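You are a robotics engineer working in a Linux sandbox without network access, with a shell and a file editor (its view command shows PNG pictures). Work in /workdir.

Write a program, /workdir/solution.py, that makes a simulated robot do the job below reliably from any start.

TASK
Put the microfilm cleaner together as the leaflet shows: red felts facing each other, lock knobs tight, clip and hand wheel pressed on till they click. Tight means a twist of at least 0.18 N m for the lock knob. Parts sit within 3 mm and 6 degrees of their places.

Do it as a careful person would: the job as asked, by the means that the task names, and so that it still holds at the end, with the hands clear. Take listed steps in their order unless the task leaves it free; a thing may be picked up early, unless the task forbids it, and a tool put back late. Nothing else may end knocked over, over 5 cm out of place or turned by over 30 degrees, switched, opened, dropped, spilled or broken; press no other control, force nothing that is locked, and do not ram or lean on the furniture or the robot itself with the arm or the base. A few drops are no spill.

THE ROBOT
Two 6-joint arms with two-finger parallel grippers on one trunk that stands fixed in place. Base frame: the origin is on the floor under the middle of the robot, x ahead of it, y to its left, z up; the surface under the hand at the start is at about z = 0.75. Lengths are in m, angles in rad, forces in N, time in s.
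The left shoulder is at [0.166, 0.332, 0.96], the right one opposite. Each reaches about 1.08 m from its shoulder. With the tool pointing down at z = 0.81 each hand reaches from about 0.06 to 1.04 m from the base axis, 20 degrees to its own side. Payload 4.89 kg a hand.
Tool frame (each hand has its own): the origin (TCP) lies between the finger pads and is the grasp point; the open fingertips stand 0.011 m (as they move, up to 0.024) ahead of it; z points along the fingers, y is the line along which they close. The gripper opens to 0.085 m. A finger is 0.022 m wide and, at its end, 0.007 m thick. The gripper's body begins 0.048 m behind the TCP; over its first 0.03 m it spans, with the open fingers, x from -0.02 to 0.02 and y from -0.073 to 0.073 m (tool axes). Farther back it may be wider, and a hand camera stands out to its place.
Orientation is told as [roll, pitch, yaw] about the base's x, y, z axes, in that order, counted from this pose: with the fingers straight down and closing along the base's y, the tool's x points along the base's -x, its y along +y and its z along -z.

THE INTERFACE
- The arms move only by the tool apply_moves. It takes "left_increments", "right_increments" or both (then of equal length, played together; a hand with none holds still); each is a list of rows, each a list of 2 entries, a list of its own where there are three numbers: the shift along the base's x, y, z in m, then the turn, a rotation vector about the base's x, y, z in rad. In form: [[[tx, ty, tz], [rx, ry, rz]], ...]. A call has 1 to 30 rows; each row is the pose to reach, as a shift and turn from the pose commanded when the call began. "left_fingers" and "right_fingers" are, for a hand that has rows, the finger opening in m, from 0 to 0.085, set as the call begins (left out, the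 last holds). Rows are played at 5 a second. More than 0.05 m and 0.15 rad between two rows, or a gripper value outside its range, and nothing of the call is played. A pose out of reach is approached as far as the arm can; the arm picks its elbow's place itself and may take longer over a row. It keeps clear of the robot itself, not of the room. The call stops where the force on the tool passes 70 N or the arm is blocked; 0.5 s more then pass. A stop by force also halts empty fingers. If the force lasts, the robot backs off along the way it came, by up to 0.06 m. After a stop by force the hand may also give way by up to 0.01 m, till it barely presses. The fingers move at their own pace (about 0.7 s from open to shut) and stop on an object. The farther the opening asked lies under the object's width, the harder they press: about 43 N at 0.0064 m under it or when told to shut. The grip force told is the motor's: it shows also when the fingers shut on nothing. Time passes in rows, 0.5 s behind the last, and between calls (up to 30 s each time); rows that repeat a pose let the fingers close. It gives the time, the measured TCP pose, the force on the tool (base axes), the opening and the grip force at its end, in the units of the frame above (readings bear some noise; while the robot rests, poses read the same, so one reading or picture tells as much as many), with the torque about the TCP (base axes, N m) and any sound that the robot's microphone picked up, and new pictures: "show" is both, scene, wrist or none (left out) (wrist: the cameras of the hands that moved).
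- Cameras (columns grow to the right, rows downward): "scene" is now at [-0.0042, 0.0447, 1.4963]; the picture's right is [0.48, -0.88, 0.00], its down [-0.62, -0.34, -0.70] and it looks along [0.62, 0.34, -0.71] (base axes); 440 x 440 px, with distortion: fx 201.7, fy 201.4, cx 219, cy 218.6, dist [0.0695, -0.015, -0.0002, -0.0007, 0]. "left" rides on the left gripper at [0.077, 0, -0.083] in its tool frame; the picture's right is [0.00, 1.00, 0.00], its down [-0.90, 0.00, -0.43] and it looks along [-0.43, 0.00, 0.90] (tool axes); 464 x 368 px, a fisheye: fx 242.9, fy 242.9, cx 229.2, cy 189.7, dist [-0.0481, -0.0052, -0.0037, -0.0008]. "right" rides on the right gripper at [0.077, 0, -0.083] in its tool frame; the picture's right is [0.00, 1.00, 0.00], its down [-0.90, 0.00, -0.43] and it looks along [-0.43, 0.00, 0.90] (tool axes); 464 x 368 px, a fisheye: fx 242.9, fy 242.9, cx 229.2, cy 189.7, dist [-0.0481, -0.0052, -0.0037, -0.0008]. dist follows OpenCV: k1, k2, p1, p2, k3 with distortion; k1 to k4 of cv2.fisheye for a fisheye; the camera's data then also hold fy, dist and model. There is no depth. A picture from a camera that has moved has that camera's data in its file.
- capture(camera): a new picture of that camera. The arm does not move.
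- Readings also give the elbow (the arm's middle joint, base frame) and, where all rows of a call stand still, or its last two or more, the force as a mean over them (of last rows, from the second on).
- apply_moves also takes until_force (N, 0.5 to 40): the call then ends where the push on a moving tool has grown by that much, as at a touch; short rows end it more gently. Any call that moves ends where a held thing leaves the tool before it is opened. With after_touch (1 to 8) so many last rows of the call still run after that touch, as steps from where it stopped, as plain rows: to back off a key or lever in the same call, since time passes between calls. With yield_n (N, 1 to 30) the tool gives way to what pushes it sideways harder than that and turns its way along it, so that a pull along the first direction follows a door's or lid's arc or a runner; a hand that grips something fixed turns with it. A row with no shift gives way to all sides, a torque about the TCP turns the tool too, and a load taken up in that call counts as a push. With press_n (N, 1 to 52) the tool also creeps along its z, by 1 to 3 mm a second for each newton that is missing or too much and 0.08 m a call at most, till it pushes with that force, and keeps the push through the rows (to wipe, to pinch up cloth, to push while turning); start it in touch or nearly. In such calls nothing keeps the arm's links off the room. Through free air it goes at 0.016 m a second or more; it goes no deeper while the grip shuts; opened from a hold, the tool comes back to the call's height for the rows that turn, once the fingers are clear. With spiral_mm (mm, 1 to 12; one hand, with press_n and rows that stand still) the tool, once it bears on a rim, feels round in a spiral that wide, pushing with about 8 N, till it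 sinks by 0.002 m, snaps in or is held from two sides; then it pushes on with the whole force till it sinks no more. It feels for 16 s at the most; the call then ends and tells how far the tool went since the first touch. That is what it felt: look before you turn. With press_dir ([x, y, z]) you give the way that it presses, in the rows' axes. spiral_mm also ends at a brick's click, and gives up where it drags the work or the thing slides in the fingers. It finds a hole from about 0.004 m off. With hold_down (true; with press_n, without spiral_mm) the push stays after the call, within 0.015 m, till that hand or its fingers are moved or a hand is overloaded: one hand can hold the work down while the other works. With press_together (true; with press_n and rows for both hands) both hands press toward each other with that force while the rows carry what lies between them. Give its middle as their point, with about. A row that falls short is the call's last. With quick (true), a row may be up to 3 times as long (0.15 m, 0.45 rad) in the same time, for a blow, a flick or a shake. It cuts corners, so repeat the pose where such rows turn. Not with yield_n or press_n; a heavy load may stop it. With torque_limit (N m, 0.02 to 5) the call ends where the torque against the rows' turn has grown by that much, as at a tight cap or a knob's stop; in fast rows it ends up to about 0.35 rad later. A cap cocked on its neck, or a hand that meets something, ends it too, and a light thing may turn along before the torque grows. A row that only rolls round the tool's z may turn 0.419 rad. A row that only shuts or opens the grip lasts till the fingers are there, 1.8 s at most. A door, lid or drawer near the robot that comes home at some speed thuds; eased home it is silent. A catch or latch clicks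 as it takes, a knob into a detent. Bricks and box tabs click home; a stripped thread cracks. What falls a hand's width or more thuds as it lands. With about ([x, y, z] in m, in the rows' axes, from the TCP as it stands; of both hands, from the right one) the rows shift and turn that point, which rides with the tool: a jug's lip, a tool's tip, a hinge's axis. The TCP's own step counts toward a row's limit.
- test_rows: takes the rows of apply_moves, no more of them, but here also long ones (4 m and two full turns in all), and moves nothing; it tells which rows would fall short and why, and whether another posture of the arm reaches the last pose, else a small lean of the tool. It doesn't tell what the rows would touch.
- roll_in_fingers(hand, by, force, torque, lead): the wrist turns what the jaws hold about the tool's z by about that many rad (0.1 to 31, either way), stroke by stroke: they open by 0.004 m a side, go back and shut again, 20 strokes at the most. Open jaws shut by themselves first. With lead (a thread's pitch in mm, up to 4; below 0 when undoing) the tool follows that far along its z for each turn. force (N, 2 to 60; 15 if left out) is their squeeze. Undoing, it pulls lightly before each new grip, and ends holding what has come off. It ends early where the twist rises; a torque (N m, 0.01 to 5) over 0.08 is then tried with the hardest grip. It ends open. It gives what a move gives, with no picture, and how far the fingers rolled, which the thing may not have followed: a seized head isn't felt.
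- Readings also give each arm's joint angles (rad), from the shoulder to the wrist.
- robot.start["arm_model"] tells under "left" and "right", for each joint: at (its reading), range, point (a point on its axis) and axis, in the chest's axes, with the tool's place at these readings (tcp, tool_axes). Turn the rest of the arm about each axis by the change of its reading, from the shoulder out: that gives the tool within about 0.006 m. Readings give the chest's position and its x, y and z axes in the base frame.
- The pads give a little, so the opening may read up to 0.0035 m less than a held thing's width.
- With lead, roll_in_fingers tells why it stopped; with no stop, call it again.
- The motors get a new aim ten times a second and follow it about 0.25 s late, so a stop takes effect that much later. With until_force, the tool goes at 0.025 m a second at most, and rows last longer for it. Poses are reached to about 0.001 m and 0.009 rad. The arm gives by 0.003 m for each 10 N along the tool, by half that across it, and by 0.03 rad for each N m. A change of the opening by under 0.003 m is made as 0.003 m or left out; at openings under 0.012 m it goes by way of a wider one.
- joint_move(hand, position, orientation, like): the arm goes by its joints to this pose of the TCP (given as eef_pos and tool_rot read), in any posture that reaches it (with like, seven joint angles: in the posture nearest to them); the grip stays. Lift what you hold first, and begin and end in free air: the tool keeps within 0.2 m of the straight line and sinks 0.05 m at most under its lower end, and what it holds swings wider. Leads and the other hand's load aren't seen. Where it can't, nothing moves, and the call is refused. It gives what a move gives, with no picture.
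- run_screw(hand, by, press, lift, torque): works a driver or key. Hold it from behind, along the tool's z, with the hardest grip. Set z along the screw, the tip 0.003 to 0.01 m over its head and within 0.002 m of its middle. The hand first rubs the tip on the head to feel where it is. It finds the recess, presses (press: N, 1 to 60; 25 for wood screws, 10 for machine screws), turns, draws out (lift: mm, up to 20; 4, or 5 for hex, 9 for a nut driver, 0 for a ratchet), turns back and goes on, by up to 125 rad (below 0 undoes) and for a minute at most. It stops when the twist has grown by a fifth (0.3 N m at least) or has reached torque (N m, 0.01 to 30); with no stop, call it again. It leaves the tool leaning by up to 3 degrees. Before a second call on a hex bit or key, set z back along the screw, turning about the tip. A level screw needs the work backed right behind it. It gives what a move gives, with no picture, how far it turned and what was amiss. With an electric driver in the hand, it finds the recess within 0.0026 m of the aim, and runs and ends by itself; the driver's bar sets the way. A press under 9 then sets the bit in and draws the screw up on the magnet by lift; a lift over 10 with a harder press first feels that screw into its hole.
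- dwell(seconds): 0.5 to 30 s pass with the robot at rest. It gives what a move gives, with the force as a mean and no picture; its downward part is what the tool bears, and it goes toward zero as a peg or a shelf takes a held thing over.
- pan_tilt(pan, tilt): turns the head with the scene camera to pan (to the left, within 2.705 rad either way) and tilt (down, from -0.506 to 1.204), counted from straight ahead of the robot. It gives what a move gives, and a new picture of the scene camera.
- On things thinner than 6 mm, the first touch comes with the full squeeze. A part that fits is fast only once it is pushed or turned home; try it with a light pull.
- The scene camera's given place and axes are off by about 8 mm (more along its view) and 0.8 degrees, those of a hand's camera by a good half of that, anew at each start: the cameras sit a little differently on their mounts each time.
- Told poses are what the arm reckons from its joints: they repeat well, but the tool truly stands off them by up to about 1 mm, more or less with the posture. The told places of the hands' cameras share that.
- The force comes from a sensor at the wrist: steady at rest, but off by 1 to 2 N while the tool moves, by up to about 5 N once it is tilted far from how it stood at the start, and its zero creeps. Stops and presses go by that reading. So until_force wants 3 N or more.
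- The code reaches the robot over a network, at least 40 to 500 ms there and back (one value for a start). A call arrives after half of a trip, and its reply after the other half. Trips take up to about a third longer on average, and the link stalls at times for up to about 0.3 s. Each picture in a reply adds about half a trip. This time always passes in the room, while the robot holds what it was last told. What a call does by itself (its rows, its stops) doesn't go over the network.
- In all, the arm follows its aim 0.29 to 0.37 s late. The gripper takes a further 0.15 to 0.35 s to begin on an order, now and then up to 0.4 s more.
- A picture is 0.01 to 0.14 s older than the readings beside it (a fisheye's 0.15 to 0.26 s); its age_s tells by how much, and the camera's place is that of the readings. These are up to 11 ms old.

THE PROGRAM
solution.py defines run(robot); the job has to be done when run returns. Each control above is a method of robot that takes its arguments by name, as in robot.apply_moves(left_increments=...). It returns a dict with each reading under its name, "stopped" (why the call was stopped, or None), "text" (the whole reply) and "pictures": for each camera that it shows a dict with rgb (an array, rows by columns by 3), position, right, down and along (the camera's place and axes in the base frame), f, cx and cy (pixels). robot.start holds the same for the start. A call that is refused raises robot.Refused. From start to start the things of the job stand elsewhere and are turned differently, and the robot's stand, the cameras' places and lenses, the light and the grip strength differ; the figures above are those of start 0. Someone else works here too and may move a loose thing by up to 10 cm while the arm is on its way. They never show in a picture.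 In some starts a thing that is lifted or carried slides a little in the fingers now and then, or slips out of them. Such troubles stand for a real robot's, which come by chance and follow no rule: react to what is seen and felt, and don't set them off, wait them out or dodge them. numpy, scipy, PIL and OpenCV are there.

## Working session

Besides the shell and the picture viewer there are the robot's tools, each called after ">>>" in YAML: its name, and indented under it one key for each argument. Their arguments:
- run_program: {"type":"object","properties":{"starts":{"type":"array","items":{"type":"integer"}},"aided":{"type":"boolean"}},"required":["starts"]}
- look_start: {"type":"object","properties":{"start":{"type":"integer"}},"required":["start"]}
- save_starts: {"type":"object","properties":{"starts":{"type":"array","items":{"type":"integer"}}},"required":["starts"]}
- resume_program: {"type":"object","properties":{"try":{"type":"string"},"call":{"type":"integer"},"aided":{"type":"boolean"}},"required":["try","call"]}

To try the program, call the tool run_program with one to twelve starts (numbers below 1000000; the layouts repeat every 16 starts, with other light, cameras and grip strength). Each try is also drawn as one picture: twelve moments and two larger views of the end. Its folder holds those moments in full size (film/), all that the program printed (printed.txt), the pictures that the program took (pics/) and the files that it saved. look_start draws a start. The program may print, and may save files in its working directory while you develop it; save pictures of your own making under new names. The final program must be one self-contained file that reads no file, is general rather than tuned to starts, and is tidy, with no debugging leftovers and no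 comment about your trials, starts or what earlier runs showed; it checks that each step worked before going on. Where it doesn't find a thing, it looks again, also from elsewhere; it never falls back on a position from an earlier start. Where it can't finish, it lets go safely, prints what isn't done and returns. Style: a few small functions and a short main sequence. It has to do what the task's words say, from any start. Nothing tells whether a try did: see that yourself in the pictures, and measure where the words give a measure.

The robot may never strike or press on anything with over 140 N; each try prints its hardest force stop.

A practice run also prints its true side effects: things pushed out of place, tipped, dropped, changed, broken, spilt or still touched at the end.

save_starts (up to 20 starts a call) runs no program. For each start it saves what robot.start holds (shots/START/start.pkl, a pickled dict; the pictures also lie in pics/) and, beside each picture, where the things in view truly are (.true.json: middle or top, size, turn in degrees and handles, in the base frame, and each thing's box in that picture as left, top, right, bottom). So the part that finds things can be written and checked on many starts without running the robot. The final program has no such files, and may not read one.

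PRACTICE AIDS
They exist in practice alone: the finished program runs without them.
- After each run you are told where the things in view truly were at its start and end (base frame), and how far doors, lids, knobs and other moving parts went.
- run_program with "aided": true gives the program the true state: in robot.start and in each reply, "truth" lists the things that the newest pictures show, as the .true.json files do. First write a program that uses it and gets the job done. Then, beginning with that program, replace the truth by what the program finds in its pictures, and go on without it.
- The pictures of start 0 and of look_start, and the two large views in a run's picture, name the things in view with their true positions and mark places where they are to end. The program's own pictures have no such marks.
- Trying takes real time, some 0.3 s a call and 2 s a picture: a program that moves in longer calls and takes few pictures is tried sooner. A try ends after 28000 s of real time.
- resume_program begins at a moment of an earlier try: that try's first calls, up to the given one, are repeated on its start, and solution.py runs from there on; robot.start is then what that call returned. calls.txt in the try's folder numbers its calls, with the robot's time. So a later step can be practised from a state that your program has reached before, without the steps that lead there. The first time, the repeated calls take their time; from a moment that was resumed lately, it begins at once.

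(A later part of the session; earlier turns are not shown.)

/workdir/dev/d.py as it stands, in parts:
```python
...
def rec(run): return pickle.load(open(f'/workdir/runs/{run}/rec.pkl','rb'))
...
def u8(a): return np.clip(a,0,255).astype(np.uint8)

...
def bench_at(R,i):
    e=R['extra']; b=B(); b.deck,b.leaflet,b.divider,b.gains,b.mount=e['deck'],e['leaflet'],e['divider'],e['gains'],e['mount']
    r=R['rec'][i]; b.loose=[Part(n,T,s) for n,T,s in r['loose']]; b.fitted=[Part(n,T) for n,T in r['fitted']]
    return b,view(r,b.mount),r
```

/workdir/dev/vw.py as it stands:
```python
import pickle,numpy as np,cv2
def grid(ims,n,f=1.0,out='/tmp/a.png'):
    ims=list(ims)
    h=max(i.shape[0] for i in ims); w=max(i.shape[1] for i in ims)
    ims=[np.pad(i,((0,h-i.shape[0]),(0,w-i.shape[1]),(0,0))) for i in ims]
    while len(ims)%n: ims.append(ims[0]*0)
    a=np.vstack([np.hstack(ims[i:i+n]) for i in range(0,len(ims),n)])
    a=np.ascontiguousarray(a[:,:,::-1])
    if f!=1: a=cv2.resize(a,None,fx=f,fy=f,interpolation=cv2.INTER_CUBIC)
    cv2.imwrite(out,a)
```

View /tmp/a.png

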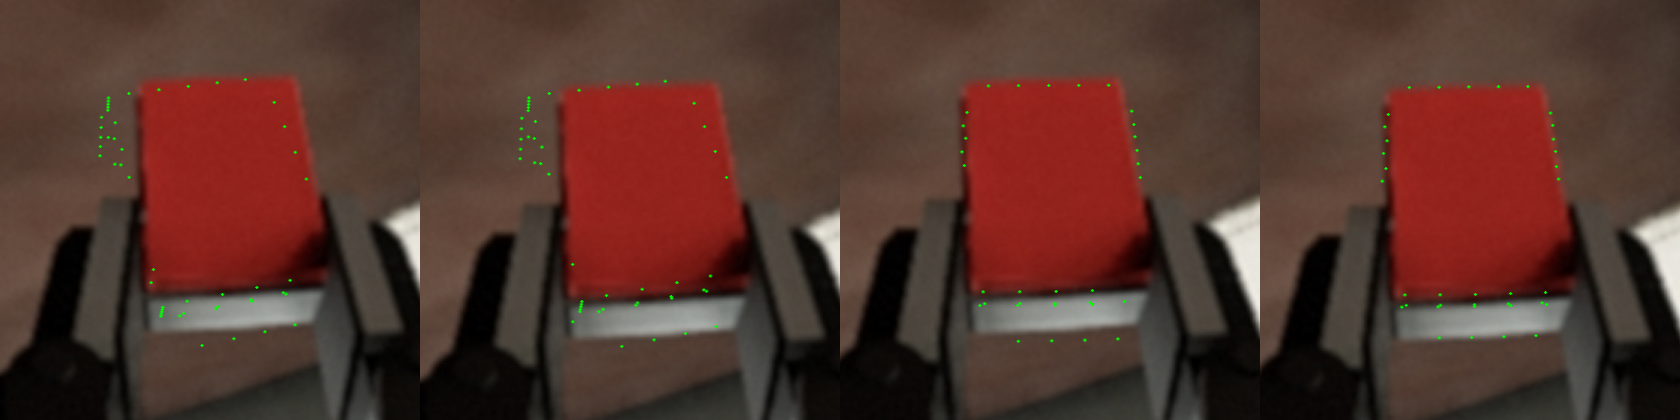

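```bash
cd /workdir && cat src/*.py dev/rec.py > solution.py && python3 dev/fake.py lay 0 16 | cut -c1-150
```

```text
0 F:plat0.3 F:knob0.3 F:whee0.1 | hi 106 t 359 cpu 8
1  | hi 106 t 293 cpu 5
2 F:roll0.3 | hi 98 t 310 cpu 5
3 F:knob0.5 F:bloc0.5 | hi 98 t 332 cpu 8
4 F:knob0.3 F:roll0.3 | hi 106 t 333 cpu 7
5 F:bloc0.2 | hi 106 t 319 cpu 6
6 F:knob0.2 | hi 106 t 312 cpu 6
7 F:core0.2 F:knob0.3 | hi 106 t 342 cpu 8
8 F:core0.2 F:bloc0.0 F:roll0.6 F:whee0.3 | hi 98 t 377 cpu 10
9 F:bloc0.0 | hi 106 t 311 cpu 6
10  | hi 106 t 296 cpu 5
11  | hi 106 t 296 cpu 5
12 F:roll0.1 | hi 106 t 313 cpu 5
13 F:whee0.1 | hi 106 t 313 cpu 5
14 F:roll0.1 F:bloc0.2 | hi 106 t 327 cpu 7
15  | hi 98 t 297 cpu 5
```

>>> run_program:
  starts: [68,69,70,71,72,73,74,75,76,77,78,79]
  aided: true

```text
start 68: the program ran to its end; ended at 788 s after 453 calls; force stops 0; side effects: none; picture: runs/015_start68/film.png
truly, at the start (base frame, m): film platter middle [0.592, 0.628, 0.769], turned -176.0 degrees; film platter middle [0.442, 0.117, 0.769], turned -91.0 degrees; film roll middle [0.699, 0.119, 0.767], turned -149.0 degrees; empty core middle [0.697, 0.777, 0.767], turned -62.0 degrees; guide roller middle [0.867, 0.615, 0.77], turned -87.0 degrees; dust roller middle [0.714, 0.625, 0.769], turned -110.0 degrees; felt pad block middle [0.648, -0.038, 0.77], turned 105.0 degrees; felt pad block middle [0.603, -0.102, 0.77], turned 162.0 degrees; lock knob middle [0.848, 0.696, 0.759], turned 75.0 degrees; lock knob middle [0.807, -0.157, 0.759], turned -144.0 degrees; pad clip middle [0.515, 0.755, 0.756], turned -105.0 degrees; hand wheel middle [0.842, -0.023, 0.77], turned 159.0 degrees; cleaner deck middle [0.66, 0.35, 0.79], turned -90.0 degrees
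truly, at the end (base frame, m): film platter middle [0.693, 0.435, 0.802], turned -179.0 degrees; film platter middle [0.693, 0.265, 0.802], turned -91.0 degrees; film roll middle [0.692, 0.434, 0.803], turned -126.0 degrees; empty core middle [0.693, 0.265, 0.803], turned -106.0 degrees; guide roller middle [0.606, 0.28, 0.803], turned -109.0 degrees; dust roller middle [0.606, 0.46, 0.802], turned -101.0 degrees; felt pad block middle [0.616, 0.355, 0.8], turned 91.0 degrees; felt pad block middle [0.595, 0.355, 0.8], turned -90.0 degrees; lock knob middle [0.693, 0.435, 0.831], turned 136.0 degrees; lock knob middle [0.693, 0.265, 0.831], turned 9.0 degrees; pad clip middle [0.606, 0.355, 0.827], turned -90.0 degrees; hand wheel middle [0.606, 0.224, 0.803], turned -121.0 degrees; cleaner deck middle [0.66, 0.35, 0.79], turned -90.0 degrees; leaflet middle [0.87, 0.356, 0.883], turned -88.0 degrees
truly, parts that move: lamp three post turns from -25 (shut) to 25 (open) degrees: 0 at the start, 0 to 0 on the way, 0 at the end; lamp three shade turns from -50 (shut) to 50 (open) degrees: 0 at the start, 0 to 0 on the way, 0 at the end

start 69: the program ran to its end; ended at 926 s after 442 calls; force stops 0; side effects: none; picture: runs/015_start69/film.png
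truly, at the start (base frame, m): film platter middle [0.797, 0.687, 0.769], turned -82.0 degrees; film platter middle [0.706, 0.149, 0.769], turned -62.0 degrees; film roll middle [0.604, -0.009, 0.767], turned -56.0 degrees; empty core middle [0.918, 0.694, 0.767], turned -29.0 degrees; dust roller middle [0.615, 0.64, 0.769], turned 58.0 degrees; felt pad block middle [0.756, 0.024, 0.77], turned -17.0 degrees; felt pad block middle [0.869, 0.035, 0.77], turned 85.0 degrees; lock knob middle [0.467, 0.21, 0.759], turned -160.0 degrees; pad clip middle [0.68, 0.789, 0.756], turned -21.0 degrees; hand wheel middle [0.831, -0.033, 0.77], turned 111.0 degrees; cleaner deck middle [0.66, 0.4, 0.79], turned -90.0 degrees
truly, at the end (base frame, m): film platter middle [0.693, 0.485, 0.802], turned -90.0 degrees; film platter middle [0.693, 0.315, 0.802], turned -91.0 degrees; film roll middle [0.692, 0.485, 0.803], turned 13.0 degrees; empty core middle [0.693, 0.315, 0.803], turned -51.0 degrees; guide roller middle [0.606, 0.33, 0.803], turned 174.0 degrees; dust roller middle [0.606, 0.51, 0.802], turned 55.0 degrees; felt pad block middle [0.616, 0.405, 0.8], turned 92.0 degrees; felt pad block middle [0.595, 0.405, 0.8], turned -90.0 degrees; lock knob middle [0.693, 0.315, 0.831], turned -100.0 degrees; lock knob middle [0.693, 0.485, 0.831], turned -18.0 degrees; pad clip middle [0.606, 0.405, 0.827], turned 90.0 degrees; hand wheel middle [0.606, 0.274, 0.803], turned -126.0 degrees; cleaner deck middle [0.66, 0.4, 0.79], turned -90.0 degrees; leaflet middle [0.879, 0.4, 0.883], turned -90.0 degrees
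truly, parts that move: lamp three post turns from -25 (shut) to 25 (open) degrees: 0 at the start, 0 to 0 on the way, 0 at the end; lamp three shade turns from -50 (shut) to 50 (open) degrees: 0 at the start, 0 to 0 on the way, 0 at the end
near felt:  row 9 : the held thing left the tool; the commanded pose i
near felt:  row 15 : the held thing left the tool; the commanded pose 
hand wheel:  row 9 : the held thing left the tool; the commanded pose

start 70: the program ran to its end; ended at 932 s after 480 calls; force stops 0; side effects: none; picture: runs/015_start70/film.png
truly, at the start (base frame, m): film platter middle [0.486, 0.727, 0.769], turned 115.0 degrees; film platter middle [0.692, -0.017, 0.769], turned -95.0 degrees; film roll middle [0.473, 0.071, 0.767], turned 150.0 degrees; empty core middle [0.864, 0.593, 0.767], turned -129.0 degrees; guide roller middle [0.691, 0.536, 0.77], turned 158.0 degrees; dust roller middle [0.703, 0.784, 0.769], turned 67.0 degrees; felt pad block middle [0.807, -0.035, 0.77], turned -6.0 degrees; felt pad block middle [0.442, -0.103, 0.77], turned -178.0 degrees; lock knob middle [0.63, 0.549, 0.759], turned 37.0 degrees; lock knob middle [0.78, -0.157, 0.759], turned -106.0 degrees; pad clip middle [0.699, 0.633, 0.756], turned -136.0 degrees; hand wheel middle [0.535, -0.019, 0.77], turned 114.0 degrees; cleaner deck middle [0.61, 0.3, 0.79], turned -90.0 degrees; leaflet middle [0.829, 0.3, 0.883], turned -90.0 degrees
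truly, at the end (base frame, m): film platter middle [0.643, 0.385, 0.802], turned 91.0 degrees; film platter middle [0.643, 0.215, 0.802], turned -93.0 degrees; film roll middle [0.643, 0.385, 0.803], turned 159.0 degrees; empty core middle [0.643, 0.215, 0.803], turned -92.0 degrees; guide roller middle [0.556, 0.23, 0.803], turned 62.0 degrees; dust roller middle [0.555, 0.41, 0.802], turned 43.0 degrees; felt pad block middle [0.567, 0.304, 0.8], turned 90.0 degrees; felt pad block middle [0.547, 0.305, 0.8], turned -90.0 degrees; lock knob middle [0.643, 0.385, 0.831], turned 119.0 degrees; lock knob middle [0.643, 0.215, 0.831], turned 25.0 degrees; pad clip middle [0.556, 0.305, 0.827], turned -90.0 degrees; hand wheel middle [0.556, 0.174, 0.803], turned -96.0 degrees; cleaner deck middle [0.61, 0.3, 0.79], turned -90.0 degrees; leaflet middle [0.829, 0.3, 0.883], turned -90.0 degrees
truly, parts that move: lamp three post turns from -25 (shut) to 25 (open) degrees: 0 at the start, 0 to 0 on the way, 0 at the end; lamp three shade turns from -50 (shut) to 50 (open) degrees: 0 at the start, 0 to 0 on the way, 0 at the end
feed platter: the part is no longer where it was seen
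film roll:  row 4 : the held thing left the tool; the commanded pose i
hand wheel: the part does not sit in its place
hand wheel: the part does not sit in its place
hand wheel: the part does not sit in its place
hand wheel: the part does not sit in its place
hand wheel: the part does not sit in its place
hand wheel: the part does not sit in its place
hand wheel: the part does not sit in its place
hand wheel: the part does not sit in its place
hand wheel: the part does not come free
hand wheel: the part does not sit in its place
Stopped: the hand wheel could not be fitted. Not done: hand wheel

start 71: the program ran to its end; ended at 782 s after 381 calls; force stops 0; side effects: none; picture: runs/015_start71/film.png
truly, at the start (base frame, m): film platter middle [0.855, 0.694, 0.769], turned -20.0 degrees; film platter middle [0.62, 0.011, 0.769], turned 60.0 degrees; film roll middle [0.421, -0.074, 0.767], turned 25.0 degrees; empty core middle [0.865, 0.555, 0.767], turned 2.0 degrees; guide roller middle [0.719, 0.723, 0.77], turned 38.0 degrees; dust roller middle [0.673, 0.63, 0.769], turned -43.0 degrees; felt pad block middle [0.683, -0.194, 0.77], turned 112.0 degrees; felt pad block middle [0.512, -0.06, 0.77], turned -63.0 degrees; lock knob middle [0.458, 0.552, 0.759], turned 134.0 degrees; lock knob middle [0.847, -0.087, 0.759], turned 161.0 degrees; pad clip middle [0.377, 0.497, 0.756], turned 78.0 degrees; hand wheel middle [0.769, -0.043, 0.77], turned -129.0 degrees; cleaner deck middle [0.61, 0.3, 0.79], turned -90.0 degrees; leaflet middle [0.818, 0.283, 0.883], turned -90.0 degrees
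truly, at the end (base frame, m): film platter middle [0.643, 0.215, 0.802], turned -90.0 degrees; film platter middle [0.643, 0.385, 0.802], turned 89.0 degrees; film roll middle [0.642, 0.385, 0.803], turned 63.0 degrees; empty core middle [0.643, 0.216, 0.803], turned 49.0 degrees; guide roller middle [0.556, 0.23, 0.803], turned -82.0 degrees; dust roller middle [0.555, 0.41, 0.802], turned -68.0 degrees; felt pad block middle [0.546, 0.305, 0.8], turned -89.0 degrees; felt pad block middle [0.566, 0.305, 0.8], turned 90.0 degrees; lock knob middle [0.643, 0.385, 0.831], turned -144.0 degrees; lock knob middle [0.643, 0.215, 0.831], turned -56.0 degrees; pad clip middle [0.556, 0.305, 0.827], turned 90.0 degrees; hand wheel middle [0.556, 0.174, 0.803], turned -91.0 degrees; cleaner deck middle [0.61, 0.3, 0.79], turned -90.0 degrees; leaflet middle [0.818, 0.283, 0.883], turned -90.0 degrees
truly, parts that move: lamp three post turns from -25 (shut) to 25 (open) degrees: 0 at the start, 0 to 0 on the way, 0 at the end; lamp three shade turns from -50 (shut) to 50 (open) degrees: 0 at the start, 0 to 0 on the way, 0 at the end

start 72: the program ran to its end; ended at 2760 s after 1300 calls; force stops 0; side effects: none; picture: runs/015_start72/film.png
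truly, at the start (base frame, m): film platter middle [0.691, 0.583, 0.769], turned -85.0 degrees; film platter middle [0.748, 0.034, 0.769], turned -80.0 degrees; film roll middle [0.509, 0.032, 0.767], turned -1.0 degrees; empty core middle [0.899, 0.793, 0.767], turned -111.0 degrees; guide roller middle [0.922, 0.607, 0.77], turned -100.0 degrees; dust roller middle [0.555, 0.761, 0.769], turned 6.0 degrees; felt pad block middle [0.509, 0.229, 0.77], turned -79.0 degrees; felt pad block middle [0.658, 0.091, 0.77], turned 127.0 degrees; lock knob middle [0.686, 0.791, 0.759], turned 94.0 degrees; lock knob middle [0.857, 0.074, 0.759], turned 152.0 degrees; pad clip middle [0.766, 0.73, 0.756], turned -175.0 degrees; hand wheel middle [0.852, -0.099, 0.77], turned 127.0 degrees; cleaner deck middle [0.66, 0.35, 0.79], turned -90.0 degrees
truly, at the end (base frame, m): film platter middle [0.693, 0.435, 0.802], turned -90.0 degrees; film platter middle [0.692, 0.265, 0.802], turned -90.0 degrees; film roll middle [0.692, 0.435, 0.803], turned 15.0 degrees; empty core middle [0.692, 0.264, 0.803], turned -157.0 degrees; guide roller middle [0.605, 0.28, 0.803], turned -132.0 degrees; dust roller middle [0.605, 0.46, 0.802], turned -20.0 degrees; felt pad block middle [0.617, 0.355, 0.8], turned -90.0 degrees; felt pad block middle [0.597, 0.355, 0.8], turned -90.0 degrees; lock knob middle [0.693, 0.435, 0.831], turned 163.0 degrees; lock knob middle [0.693, 0.265, 0.831], turned 179.0 degrees; pad clip middle [0.606, 0.355, 0.827], turned -90.0 degrees; hand wheel middle [0.606, 0.224, 0.803], turned -93.0 degrees; cleaner deck middle [0.66, 0.35, 0.79], turned -90.0 degrees; leaflet middle [0.879, 0.35, 0.883], turned -90.0 degrees
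truly, parts that move: lamp three post turns from -25 (shut) to 25 (open) degrees: 0 at the start, 0 to 0 on the way, 0 at the end; lamp three shade turns from -50 (shut) to 50 (open) degrees: 0 at the start, 0 to 0 on the way, 0 at the end
far felt:  row 6 : the held thing left the tool; the commanded pose is
far felt: the part slipped out of the fingers
far felt:  row 14 : the held thing left the tool; the commanded pose i
far felt: the part does not go in
far felt: the part slipped out of the fingers
guide roller: the part was not found
guide roller: the part was not found
guide roller: the part was not found
guide roller: the part was not found
guide roller: the part was not found
guide roller: the part does not sit in its place
hand wheel: the part does not sit in its place
hand wheel: the part does not come free
hand wheel: the part does not come free

start 73: the program ran to its end; ended at 716 s after 393 calls; force stops 0; side effects: none; picture: runs/015_start73/film.png
truly, at the start (base frame, m): film platter middle [0.502, 0.652, 0.769], turned -119.0 degrees; film platter middle [0.784, -0.058, 0.769], turned -155.0 degrees; film roll middle [0.487, 0.151, 0.767], turned -82.0 degrees; empty core middle [0.451, 0.85, 0.767], turned 83.0 degrees; guide roller middle [0.695, 0.649, 0.77], turned -53.0 degrees; dust roller middle [0.647, 0.794, 0.769], turned 161.0 degrees; felt pad block middle [0.625, 0.072, 0.77], turned 152.0 degrees; felt pad block middle [0.73, 0.055, 0.77], turned 82.0 degrees; lock knob middle [0.526, 0.778, 0.759], turned -15.0 degrees; lock knob middle [0.677, 0.17, 0.759], turned 95.0 degrees; pad clip middle [0.749, 0.857, 0.756], turned -87.0 degrees; hand wheel middle [0.492, 0.069, 0.77], turned -98.0 degrees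; cleaner deck middle [0.61, 0.4, 0.79], turned -90.0 degrees; leaflet middle [0.822, 0.379, 0.883], turned -92.0 degrees
truly, at the end (base frame, m): film platter middle [0.642, 0.485, 0.802], turned -180.0 degrees; film platter middle [0.643, 0.315, 0.802], turned -89.0 degrees; film roll middle [0.642, 0.484, 0.803], turned -55.0 degrees; empty core middle [0.643, 0.315, 0.803], turned 18.0 degrees; guide roller middle [0.556, 0.33, 0.803], turned 25.0 degrees; dust roller middle [0.556, 0.51, 0.802], turned 119.0 degrees; felt pad block middle [0.567, 0.405, 0.8], turned 90.0 degrees; felt pad block middle [0.545, 0.405, 0.8], turned -90.0 degrees; lock knob middle [0.643, 0.485, 0.831], turned 58.0 degrees; lock knob middle [0.643, 0.315, 0.831], turned -144.0 degrees; pad clip middle [0.556, 0.405, 0.827], turned -90.0 degrees; hand wheel middle [0.556, 0.274, 0.803], turned -92.0 degrees; cleaner deck middle [0.61, 0.4, 0.79], turned -90.0 degrees; leaflet middle [0.822, 0.379, 0.883], turned -92.0 degrees
truly, parts that move: lamp three post turns from -25 (shut) to 25 (open) degrees: 0 at the start, 0 to 0 on the way, 0 at the end
feed lock knob: the part slipped out of the fingers
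dust roller:  row 5 : the held thing left the tool; the commanded pose

start 74: the program ran to its end; ended at 638 s after 339 calls; force stops 0; side effects: none; picture: runs/015_start74/film.png
truly, at the start (base frame, m): film platter middle [0.699, 0.678, 0.769], turned -90.0 degrees; film platter middle [0.665, 0.075, 0.769], turned -102.0 degrees; film roll middle [0.544, -0.069, 0.767], turned 133.0 degrees; empty core middle [0.544, 0.795, 0.767], turned 69.0 degrees; guide roller middle [0.661, 0.801, 0.77], turned 178.0 degrees; dust roller middle [0.428, 0.656, 0.769], turned 175.0 degrees; felt pad block middle [0.621, -0.016, 0.77], turned 104.0 degrees; felt pad block middle [0.76, 0.105, 0.77], turned -148.0 degrees; lock knob middle [0.792, 0.745, 0.759], turned 52.0 degrees; lock knob middle [0.83, 0.064, 0.759], turned -73.0 degrees; pad clip middle [0.575, 0.921, 0.756], turned 13.0 degrees; hand wheel middle [0.42, 0.261, 0.77], turned 45.0 degrees; cleaner deck middle [0.61, 0.4, 0.79], turned -90.0 degrees
truly, at the end (base frame, m): film platter middle [0.642, 0.485, 0.802], turned -90.0 degrees; film platter middle [0.643, 0.315, 0.802], turned -90.0 degrees; film roll middle [0.642, 0.484, 0.803], turned -169.0 degrees; empty core middle [0.643, 0.315, 0.803], turned 36.0 degrees; guide roller middle [0.556, 0.33, 0.803], turned -130.0 degrees; dust roller middle [0.555, 0.51, 0.802], turned 159.0 degrees; felt pad block middle [0.545, 0.405, 0.8], turned -90.0 degrees; felt pad block middle [0.566, 0.405, 0.8], turned 91.0 degrees; lock knob middle [0.643, 0.485, 0.831], turned 132.0 degrees; lock knob middle [0.643, 0.315, 0.831], turned 57.0 degrees; pad clip middle [0.556, 0.405, 0.827], turned 90.0 degrees; hand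 wheel middle [0.556, 0.274, 0.803], turned -89.0 degrees; cleaner deck middle [0.61, 0.4, 0.79], turned -90.0 degrees; leaflet middle [0.829, 0.4, 0.883], turned -90.0 degrees
truly, parts that move: lamp three post turns from -25 (shut) to 25 (open) degrees: 0 at the start, 0 to 0 on the way, 0 at the end; lamp three shade turns from -50 (shut) to 50 (open) degrees: 0 at the start, 0 to 0 on the way, 0 at the end

start 75: the program ran to its end; ended at 735 s after 366 calls; force stops 0; side effects: none; picture: runs/015_start75/film.png
truly, at the start (base frame, m): film platter middle [0.695, 0.672, 0.769], turned -110.0 degrees; film platter middle [0.629, 0.084, 0.769], turned -74.0 degrees; film roll middle [0.486, 0.044, 0.767], turned -14.0 degrees; empty core middle [0.462, 0.68, 0.767], turned -106.0 degrees; guide roller middle [0.564, 0.629, 0.77], turned 10.0 degrees; dust roller middle [0.602, 0.875, 0.769], turned -102.0 degrees; felt pad block middle [0.497, 0.198, 0.77], turned -130.0 degrees; felt pad block middle [0.826, 0.048, 0.77], turned -43.0 degrees; lock knob middle [0.871, 0.718, 0.759], turned -157.0 degrees; lock knob middle [0.747, -0.017, 0.759], turned -65.0 degrees; pad clip middle [0.678, 0.846, 0.756], turned 94.0 degrees; hand wheel middle [0.753, 0.059, 0.77], turned 109.0 degrees; cleaner deck middle [0.61, 0.4, 0.79], turned -90.0 degrees; leaflet middle [0.829, 0.4, 0.883], turned -90.0 degrees
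truly, at the end (base frame, m): film platter middle [0.643, 0.485, 0.802], turned -90.0 degrees; film platter middle [0.643, 0.315, 0.802], turned -90.0 degrees; film roll middle [0.642, 0.485, 0.803], turned 49.0 degrees; empty core middle [0.643, 0.315, 0.803], turned -148.0 degrees; guide roller middle [0.555, 0.33, 0.803], turned 53.0 degrees; dust roller middle [0.555, 0.51, 0.802], turned -117.0 degrees; felt pad block middle [0.566, 0.405, 0.8], turned 91.0 degrees; felt pad block middle [0.545, 0.405, 0.8], turned -90.0 degrees; lock knob middle [0.643, 0.485, 0.831], turned -57.0 degrees; lock knob middle [0.643, 0.315, 0.831], turned 80.0 degrees; pad clip middle [0.556, 0.405, 0.827], turned 90.0 degrees; hand wheel middle [0.556, 0.274, 0.803], turned -90.0 degrees; cleaner deck middle [0.61, 0.4, 0.79], turned -90.0 degrees; leaflet middle [0.829, 0.4, 0.883], turned -90.0 degrees
truly, parts that move: lamp three post turns from -25 (shut) to 25 (open) degrees: 0 at the start, 0 to 0 on the way, 0 at the end; lamp three shade turns from -50 (shut) to 50 (open) degrees: 0 at the start, 0 to 0 on the way, 0 at the end
feed platter: the part is no longer where it was seen

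start 76: the program ran to its end; ended at 27 s after 17 calls; force stops 0; side effects: none; picture: runs/015_start76/film.png
truly, at the start (base frame, m): film platter middle [0.688, 0.688, 0.769], turned -3.0 degrees; film platter middle [0.495, 0.129, 0.769], turned 108.0 degrees; film roll middle [0.757, 0.016, 0.767], turned 131.0 degrees; empty core middle [0.533, 0.743, 0.767], turned 12.0 degrees; guide roller middle [0.888, 0.706, 0.77], turned -28.0 degrees; dust roller middle [0.449, 0.577, 0.769], turned -150.0 degrees; felt pad block middle [0.637, -0.017, 0.77], turned -66.0 degrees; felt pad block middle [0.632, 0.095, 0.77], turned 12.0 degrees; lock knob middle [0.57, 0.857, 0.759], turned -20.0 degrees; lock knob middle [0.704, -0.077, 0.759], turned -158.0 degrees; pad clip middle [0.765, 0.887, 0.756], turned 130.0 degrees; hand wheel middle [0.789, 0.107, 0.77], turned 94.0 degrees; cleaner deck middle [0.61, 0.4, 0.79], turned -90.0 degrees; leaflet middle [0.829, 0.4, 0.883], turned -90.0 degrees
truly, at the end (base frame, m): film platter middle [0.688, 0.688, 0.769], turned -3.0 degrees; film platter middle [0.495, 0.129, 0.769], turned 108.0 degrees; film roll middle [0.757, 0.016, 0.767], turned 131.0 degrees; empty core middle [0.533, 0.743, 0.767], turned 12.0 degrees; guide roller middle [0.888, 0.706, 0.77], turned -28.0 degrees; dust roller middle [0.449, 0.577, 0.769], turned -150.0 degrees; felt pad block middle [0.637, -0.017, 0.77], turned -66.0 degrees; felt pad block middle [0.632, 0.095, 0.77], turned 12.0 degrees; lock knob middle [0.57, 0.857, 0.759], turned -20.0 degrees; lock knob middle [0.704, -0.077, 0.759], turned -158.0 degrees; pad clip middle [0.765, 0.887, 0.756], turned 130.0 degrees; hand wheel middle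 [0.789, 0.107, 0.77], turned 94.0 degrees; cleaner deck middle [0.61, 0.4, 0.79], turned -90.0 degrees; leaflet middle [0.829, 0.4, 0.883], turned -90.0 degrees; lamp three post middle [1.03, 0.55, 1.012], turned to 0.0 degrees (shut -25.0, open 25.0)
truly, parts that move: lamp three post turns from -25 (shut) to 25 (open) degrees: 0 at the start, 0 to 0 on the way, 0 at the end
Stopped: the deck was not found. Not done: feed platter, take-up platter, film roll, empty core, feed lock knob, take-up lock knob, far felt, near felt, pad clip, dust roller, guide roller, hand wheel

start 77: the program ran to its end; ended at 1169 s after 481 calls; force stops 0; side effects: none; picture: runs/015_start77/film.png
truly, at the start (base frame, m): film platter middle [0.724, 0.625, 0.769], turned -102.0 degrees; film platter middle [0.724, 0.09, 0.769], turned -78.0 degrees; film roll middle [0.489, 0.044, 0.767], turned -26.0 degrees; empty core middle [0.838, 0.629, 0.767], turned -73.0 degrees; guide roller middle [0.621, 0.737, 0.77], turned 39.0 degrees; dust roller middle [0.742, 0.727, 0.769], turned -42.0 degrees; felt pad block middle [0.856, 0.046, 0.77], turned -73.0 degrees; felt pad block middle [0.51, 0.134, 0.77], turned -163.0 degrees; lock knob middle [0.781, 0.809, 0.759], turned 8.0 degrees; lock knob middle [0.564, -0.028, 0.759], turned -23.0 degrees; pad clip middle [0.528, 0.655, 0.756], turned 157.0 degrees; hand wheel middle [0.821, -0.084, 0.77], turned 70.0 degrees; cleaner deck middle [0.66, 0.35, 0.79], turned -90.0 degrees; leaflet middle [0.879, 0.35, 0.883], turned -90.0 degrees
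truly, at the end (base frame, m): film platter middle [0.694, 0.443, 0.802], turned -89.0 degrees; film platter middle [0.695, 0.273, 0.802], turned -89.0 degrees; film roll middle [0.693, 0.443, 0.803], turned 7.0 degrees; empty core middle [0.694, 0.273, 0.803], turned 37.0 degrees; guide roller middle [0.621, 0.737, 0.77], turned 39.0 degrees; dust roller middle [0.742, 0.727, 0.769], turned -42.0 degrees; felt pad block middle [0.856, 0.046, 0.77], turned -73.0 degrees; felt pad block middle [0.51, 0.134, 0.77], turned -163.0 degrees; lock knob middle [0.693, 0.443, 0.831], turned 99.0 degrees; lock knob middle [0.709, 0.59, 0.759], turned 41.0 degrees; pad clip middle [0.528, 0.655, 0.756], turned 157.0 degrees; hand wheel middle [0.821, -0.084, 0.77], turned 70.0 degrees; cleaner deck middle [0.661, 0.358, 0.79], turned -89.0 degrees; leaflet middle [0.879, 0.35, 0.883], turned -90.0 degrees
truly, parts that move: lamp three post turns from -25 (shut) to 25 (open) degrees: 0 at the start, 0 to 0 on the way, 0 at the end; lamp three shade turns from -50 (shut) to 50 (open) degrees: 0 at the start, 0 to 0 on the way, 0 at the end
feed lock knob: the knob does not come tight
feed lock knob: the part does not go in
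feed lock knob: the part does not go in
feed lock knob: the part does not go in
feed lock knob: the part does not go in
feed lock knob:  row 13 : the held thing left the tool; the commanded 
feed lock knob: the part does not go in
feed lock knob: the part does not go in
feed lock knob: the part does not go in
feed lock knob: the part does not go in
Stopped: the feed lock knob could not be fitted. Not done: feed lock knob, take-up lock knob, far felt, near felt, pad clip, dust roller, guide roller, hand wheel

start 78: the program ran to its end; ended at 915 s after 443 calls; force stops 0; side effects: none; picture: runs/015_start78/film.png
truly, at the start (base frame, m): film platter middle [0.854, 0.747, 0.769], turned -163.0 degrees; film platter middle [0.783, 0.056, 0.769], turned -78.0 degrees; film roll middle [0.78, -0.148, 0.767], turned 39.0 degrees; empty core middle [0.525, 0.76, 0.767], turned -21.0 degrees; guide roller middle [0.501, 0.669, 0.77], turned -121.0 degrees; dust roller middle [0.764, 0.637, 0.769], turned 136.0 degrees; felt pad block middle [0.621, 0.144, 0.77], turned -116.0 degrees; felt pad block middle [0.825, -0.037, 0.77], turned -77.0 degrees; lock knob middle [0.616, 0.611, 0.759], turned -74.0 degrees; lock knob middle [0.567, 0.069, 0.759], turned 125.0 degrees; pad clip middle [0.624, 0.841, 0.756], turned -94.0 degrees; hand wheel middle [0.685, -0.105, 0.77], turned -117.0 degrees; cleaner deck middle [0.66, 0.35, 0.79], turned -90.0 degrees
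truly, at the end (base frame, m): film platter middle [0.693, 0.435, 0.802], turned 179.0 degrees; film platter middle [0.693, 0.265, 0.802], turned -90.0 degrees; film roll middle [0.692, 0.435, 0.803], turned 59.0 degrees; empty core middle [0.693, 0.265, 0.803], turned -80.0 degrees; guide roller middle [0.501, 0.669, 0.77], turned -121.0 degrees; dust roller middle [0.764, 0.637, 0.769], turned 136.0 degrees; felt pad block middle [0.514, 0.642, 0.76], turned -53.0 degrees; felt pad block middle [0.5, 0.348, 0.77], turned -12.0 degrees; lock knob middle [0.693, 0.435, 0.831], turned 36.0 degrees; lock knob middle [0.693, 0.265, 0.831], turned -112.0 degrees; pad clip middle [0.624, 0.841, 0.756], turned -94.0 degrees; hand wheel middle [0.685, -0.105, 0.77], turned -117.0 degrees; cleaner deck middle [0.66, 0.35, 0.79], turned -90.0 degrees; leaflet middle [0.879, 0.35, 0.883], turned -90.0 degrees
truly, parts that move: lamp three post turns from -25 (shut) to 25 (open) degrees: 0 at the start, 0 to 0 on the way, 0 at the end; lamp three shade turns from -50 (shut) to 50 (open) degrees: 0 at the start, 0 to 0 on the way, 0 at the end
near felt: the part does not go in
near felt: the far felt has been pushed out of its place
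far felt:  row 24 : the held thing left the tool; the commanded pose i
far felt: the part cannot be reached
far felt: the part is no longer where it was seen
far felt: the part is no longer where it was seen
far felt: the part cannot be reached
far felt: the part cannot be reached
Stopped: the far felt could not be fitted. Not done: far felt, near felt, pad clip, dust roller, guide roller, hand wheel

start 79: the program ran to its end; ended at 1542 s after 740 calls; force stops 0; side effects: none; picture: runs/015_start79/film.png
truly, at the start (base frame, m): film platter middle [0.717, 0.697, 0.769], turned -108.0 degrees; film platter middle [0.824, 0.028, 0.769], turned -25.0 degrees; film roll middle [0.635, -0.093, 0.767], turned -139.0 degrees; empty core middle [0.552, 0.749, 0.767], turned -111.0 degrees; guide roller middle [0.697, 0.802, 0.77], turned -115.0 degrees; dust roller middle [0.451, 0.687, 0.769], turned 179.0 degrees; felt pad block middle [0.659, 0.078, 0.77], turned 54.0 degrees; felt pad block middle [0.589, 0.04, 0.77], turned 130.0 degrees; lock knob middle [0.434, 0.511, 0.759], turned -125.0 degrees; lock knob middle [0.474, 0.159, 0.759], turned -133.0 degrees; pad clip middle [0.799, 0.902, 0.756], turned -172.0 degrees; hand wheel middle [0.395, 0.253, 0.77], turned 19.0 degrees
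truly, at the end (base frame, m): film platter middle [0.642, 0.485, 0.802], turned -90.0 degrees; film platter middle [0.643, 0.315, 0.802], turned 5.0 degrees; film roll middle [0.642, 0.485, 0.803], turned -75.0 degrees; empty core middle [0.643, 0.315, 0.803], turned -158.0 degrees; guide roller middle [0.697, 0.802, 0.77], turned -115.0 degrees; felt pad block middle [0.566, 0.405, 0.8], turned 90.0 degrees; felt pad block middle [0.545, 0.405, 0.8], turned -90.0 degrees; lock knob middle [0.643, 0.485, 0.831], turned -36.0 degrees; lock knob middle [0.643, 0.315, 0.831], turned -11.0 degrees; pad clip middle [0.799, 0.902, 0.756], turned -172.0 degrees; hand wheel middle [0.395, 0.253, 0.77], turned 19.0 degrees; cleaner deck middle [0.61, 0.4, 0.79], turned -90.0 degrees; leaflet middle [0.818, 0.394, 0.883], turned -89.0 degrees
truly, parts that move: lamp three post turns from -25 (shut) to 25 (open) degrees: 0 at the start, 0 to 0 on the way, 0 at the end
film roll: the part is no longer where it was seen
near felt: the far felt has been pushed out of its place
far felt: the fingers met something on their way down
far felt: the part was not found
far felt: the part does not sit in its place
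far felt: the part was not found
far felt: the part was not found
near felt: the part was not found
near felt: the part was not found
near felt: the part was not found
near felt: the part was not found
near felt: the part was not found
near felt: the part was not found
near felt: the part was not found
near felt: the part was not found
near felt: the part was not found
Stopped: the near felt could not be fitted. Not done: near felt, pad clip, dust roller, guide roller, hand wheel
```

```bash
cd /workdir; for s in 68 69 70; do echo "== $s"; grep calibrated runs/015_start$s/log.txt; awk '/^hand wheel/{f=1} f' runs/015_start$s/log.txt | cut -c1-190 | head -32; done; echo == 76; cat runs/015_start76/log.txt | cut -c1-200; grep -h calibrated runs/015*/log.txt
```

```text
== 68
calibrated [-0.5 -0.4  3.7 -4.7 -0.6  0.1] 0.57
hand wheel t 742.5 call 428 #85 spot [ 181. -372.  -10.] -> [ 182. -372.  -10.] views 1 | true [ 0.1 -1.6 -0.8] tilt 0/0 dyaw 0.5 loose 1
    measure 0.83  | true [ 0.2 -1.6 -1. ] tilt 0/0 dyaw 0.5
    measure 0.78  | true [ 0.2 -1.5 -1.2] tilt 0/0 dyaw 0.3
    load 0.81 #88 SLID [-0.4 -0.  -0.5] rot [ 0.   0.4 -0.5]  | true [-0.3  0.5 -1. ] tilt 0/1 dyaw -0.5
    lower True [-0.3 -0.4 -0.3] call 439
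   [heard] 781.0 snap
   [force] 781.0 [-6.1, 3.2, 32.0] press_home do_step
    sits True 0.6 #89  | true [ 0.3 -0.1 -0.7] tilt 0/0 dyaw -31.1
!! The cleaner is put together. call 451 t 783.6 [ -55. -123.  106.]
END clock 788.2 cpu 29.6
== 69
calibrated [ 5.4  4.8 -3.7 -1.3  3.4 -3.2] 0.56
hand wheel t 838.2 call 402 #105 spot [ 171. -433.  -10.] -> [ 171. -434.  -10.] views 1 | true [1.8 0.4 0.1] tilt 0/0 dyaw 0.3 loose 1
    measure 0.77  | true [-0.3  0.8  1.2] tilt 0/0 dyaw 0.2
    measure 0.76  | true [-0.3  0.9  1.1] tilt 0/0 dyaw 0.1
!! hand wheel:  row 9 : the held thing left the tool; the commanded pose is now the measured one call 410 t 858.2 [  82. -312.   51.]
hand wheel t 876.4 call 419 #110 spot [  82. -312.   44.] -> [ 114. -354.  -10.] views 3 | true [-0.2  0.6  0.9] tilt 0/0 dyaw -0.4 loose 1
    measure 0.78  | true [0.4 0.5 0.8] tilt 0/0 dyaw -0.4
    measure 0.79  | true [0.4 0.5 0.7] tilt 0/0 dyaw -0.2
    load 0.85 #113 SLID [-0.1 -0.2 -0.4] rot [ 0.1  0.7 -1.8]  | true [ 1.4 -0.6  0.9] tilt 0/1 dyaw -1.6
    lower True [-0.2 -0.6 -0.7] call 430
   [heard] 918.4 snap
    sits True 0.63 #114  | true [-0.7  0.8  0.9] tilt 0/0 dyaw -36.0
!! The cleaner is put together. call 440 t 921.2 [ -54. -123.  107.]
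END clock 926.4 cpu 43.1
== 70
calibrated [-1.1  5.3  0.6 -0.6  1.3  5.5] 0.53
hand wheel t 657.1 call 367 #87 spot [ -75. -318.  -10.] -> [ -75. -319.  -10.] views 3 | true [ 0.2  0.4 -0.1] tilt 0/0 dyaw 5.0 loose 1
    measure 0.69  | true [ 0.9  0.  -0.4] tilt 0/0 dyaw -0.4
    measure 0.67  | true [ 1.1 -0.  -0.8] tilt 0/0 dyaw -0.2
    load 0.76 #90   | true [-0.7 -0.  -0.2] tilt 0/0 dyaw 0.3
    lower True [ 0.2 -0.3 -0.3] call 378
   [heard] 702.7 snap
    sits False 0.61 #91  | true [-0.1  0.9 -0.4] tilt 0/0 dyaw -6.0
!! hand wheel: the part does not sit in its place call 389 t 705.9 [ -54. -123.  107.]
hand wheel t 720.5 call 396 #94 spot [ -54. -126.   23.] -> [ -54. -126.   24.] views 3 | true [-0.1  0.5 -0.9] tilt 0/0 dyaw -5.5 loose 1
    sits False 0.64 #95  | true [-0.1  0.5 -0.9] tilt 0/0 dyaw -5.5
!! hand wheel: the part does not sit in its place call 398 t 726.9 [-56. -92. 121.]
hand wheel t 741.7 call 405 #98 spot [ -54. -126.   24.] -> [ -54. -126.   23.] views 3 | true [ 0.1  0.5 -0.8] tilt 0/0 dyaw -5.3 loose 1
    sits False 0.62 #99  | true [ 0.1  0.5 -0.8] tilt 0/0 dyaw -5.3
!! hand wheel: the part does not sit in its place call 407 t 748.7 [-56. -92. 121.]
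hand wheel t 763.5 call 414 #102 spot [ -54. -126.   23.] -> [ -54. -126.   24.] views 3 | true [-0.3  0.6 -0.9] tilt 0/0 dyaw -5.0 loose 1
    sits False 0.62 #103  | true [-0.3  0.6 -0.9] tilt 0/0 dyaw -5.0
!! hand wheel: the part does not sit in its place call 416 t 770.3 [-56. -92. 121.]
hand wheel t 785.4 call 423 #106 spot [ -54. -126.   24.] -> [ -54. -126.   24.] views 3 | true [-0.2  0.7 -1. ] tilt 0/0 dyaw -5.0 loose 1
    sits False 0.61 #107  | true [-0.2  0.6 -1. ] tilt 0/0 dyaw -5.0
!! hand wheel: the part does not sit in its place call 425 t 792.5 [-55. -92. 121.]
hand wheel t 807.5 call 432 #110 spot [ -54. -126.   24.] -> [ -54. -126.   23.] views 3 | true [-0.1  0.6 -0.7] tilt 0/0 dyaw -5.7 loose 1
    sits False 0.61 #111  | true [-0.1  0.6 -0.7] tilt 0/0 dyaw -5.7
!! hand wheel: the part does not sit in its place call 434 t 815.0 [-56. -91. 121.]
hand wheel t 829.9 call 441 #114 spot [ -54. -126.   23.] -> [ -54. -126.   23.] views 3 | true [-0.1  0.4 -0.8] tilt 0/0 dyaw -4.9 loose 1
    sits False 0.64 #115  | true [-0.1  0.4 -0.8] tilt 0/0 dyaw -4.9
!! hand wheel: the part does not sit in its place call 443 t 837.7 [-56. -92. 121.]
hand wheel t 852.7 call 450 #118 spot [ -54. -126.   23.] -> [ -54. -126.   23.] views 3 | true [-0.1  0.4 -0.6] tilt 0/0 dyaw -4.8 loose 1
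    sits False 0.63 #119  | true [-0.1  0.4 -0.6] tilt 0/0 dyaw -4.8
!! hand wheel: the part does not sit in its place call 452 t 861.3 [-55. -92. 121.]
hand wheel t 876.3 call 459 #122 spot [ -54. -126.   23.] -> [ -53. -126.    2.] views 3 | true [ 8.   0.4 18.6] tilt 0/177 dyaw 136.0 loose 1
    ferry 0.56 1.05 [-190. -150.   -5.]
    measure 0.64  | true [11.1 -1.5 17.5] tilt 0/177 dyaw 83.9
== 76
!! Stopped: the deck was not found. Not done: feed platter, take-up platter, film roll, empty core, feed lock knob, take-up lock knob, far felt, near felt, pad clip, dust roller, guide roller, hand wh
END clock 26.0 cpu 1.5
calibrated [-0.5 -0.4  3.7 -4.7 -0.6  0.1] 0.57
calibrated [ 5.4  4.8 -3.7 -1.3  3.4 -3.2] 0.56
calibrated [-1.1  5.3  0.6 -0.6  1.3  5.5] 0.53
calibrated [ 0.4 -2.6  7.5 -5.8 -5.5  1.4] 0.57
calibrated [ 2.1 -3.7 13.1 -3.5  1.9  0.8] 0.38
calibrated [-3.1  1.1  6.5 -1.8 -4.8 -0.4] 0.52
calibrated [  2.9  -7.9  -2.8 -15.3   6.6   0.8] 0.56
calibrated [ -1.8  -0.7  -6.7 -11.6  -0.1   4.1] 0.62
calibrated [-4.2  0.2 -1.9  1.8  9.7  1.5] 0.64
calibrated [ 5.   0.3 -6.8 -2.7 -8.8 -2.1] 0.57
calibrated [ 3.6  4.6 -2.2 -9.2  4.6 -1.2] 0.45
```

```bash
cd /workdir && sed -n '432,455p' runs/015_start68/calls.txt | cut -c1-260; ls runs/015_start68 runs/015_start68/film; cat > dev/v5.py <<'EOF'
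from d import *
ims=[]
for a in sys.argv[1:]:
    run,idx=a.split(':'); R=rec(run)
    for i in idx.split(','):
        b,v,r=bench_at(R,int(i)); im=u8(v.rgb).copy(); cv2.putText(im,f"{run[-2:]} #{i} {r['tag']} c{r['call']}",(5,15),0,0.5,(255,255,0),1); ims.append(im)
n=int(os.environ.get('N',4))
while len(ims)%n: ims.append(ims[0]*0)
cv2.imwrite('/tmp/a.png',np.vstack([np.hstack(ims[i:i+n]) for i in range(0,len(ims),n)])[...,::-1])
EOF
python3 dev/v5.py 015_start68:88,89 015_start69:113,114 015_start76:0,1,2,3
```

```text
432 749.0 s apply_moves
433 749.1 s capture
434 751.5 s apply_moves
435 754.8 s apply_moves
436 759.1 s apply_moves
437 759.2 s capture
438 760.5 s apply_moves
439 762.8 s apply_moves
440 764.2 s apply_moves
441 765.3 s apply_moves
442 771.2 s apply_moves
443 774.3 s apply_moves
444 775.6 s apply_moves
445 777.0 s apply_moves
446 778.4 s apply_moves
447 779.7 s apply_moves
448 781.0 s apply_moves
449 782.4 s apply_moves
450 783.6 s apply_moves
451 783.7 s capture
452 784.8 s apply_moves
453 788.2 s apply_moves
runs/015_start68:
calls.txt
film
film.png
log.txt
pics
printed.txt
rec.pkl
solution.py

runs/015_start68/film:
00_0s.png
01_25s.png
02_62s.png
03_90s.png
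04_136s.png
05_176s.png
06_250s.png
07_310s.png
08_441s.png
09_546s.png
10_719s.png
11_788s.png
```

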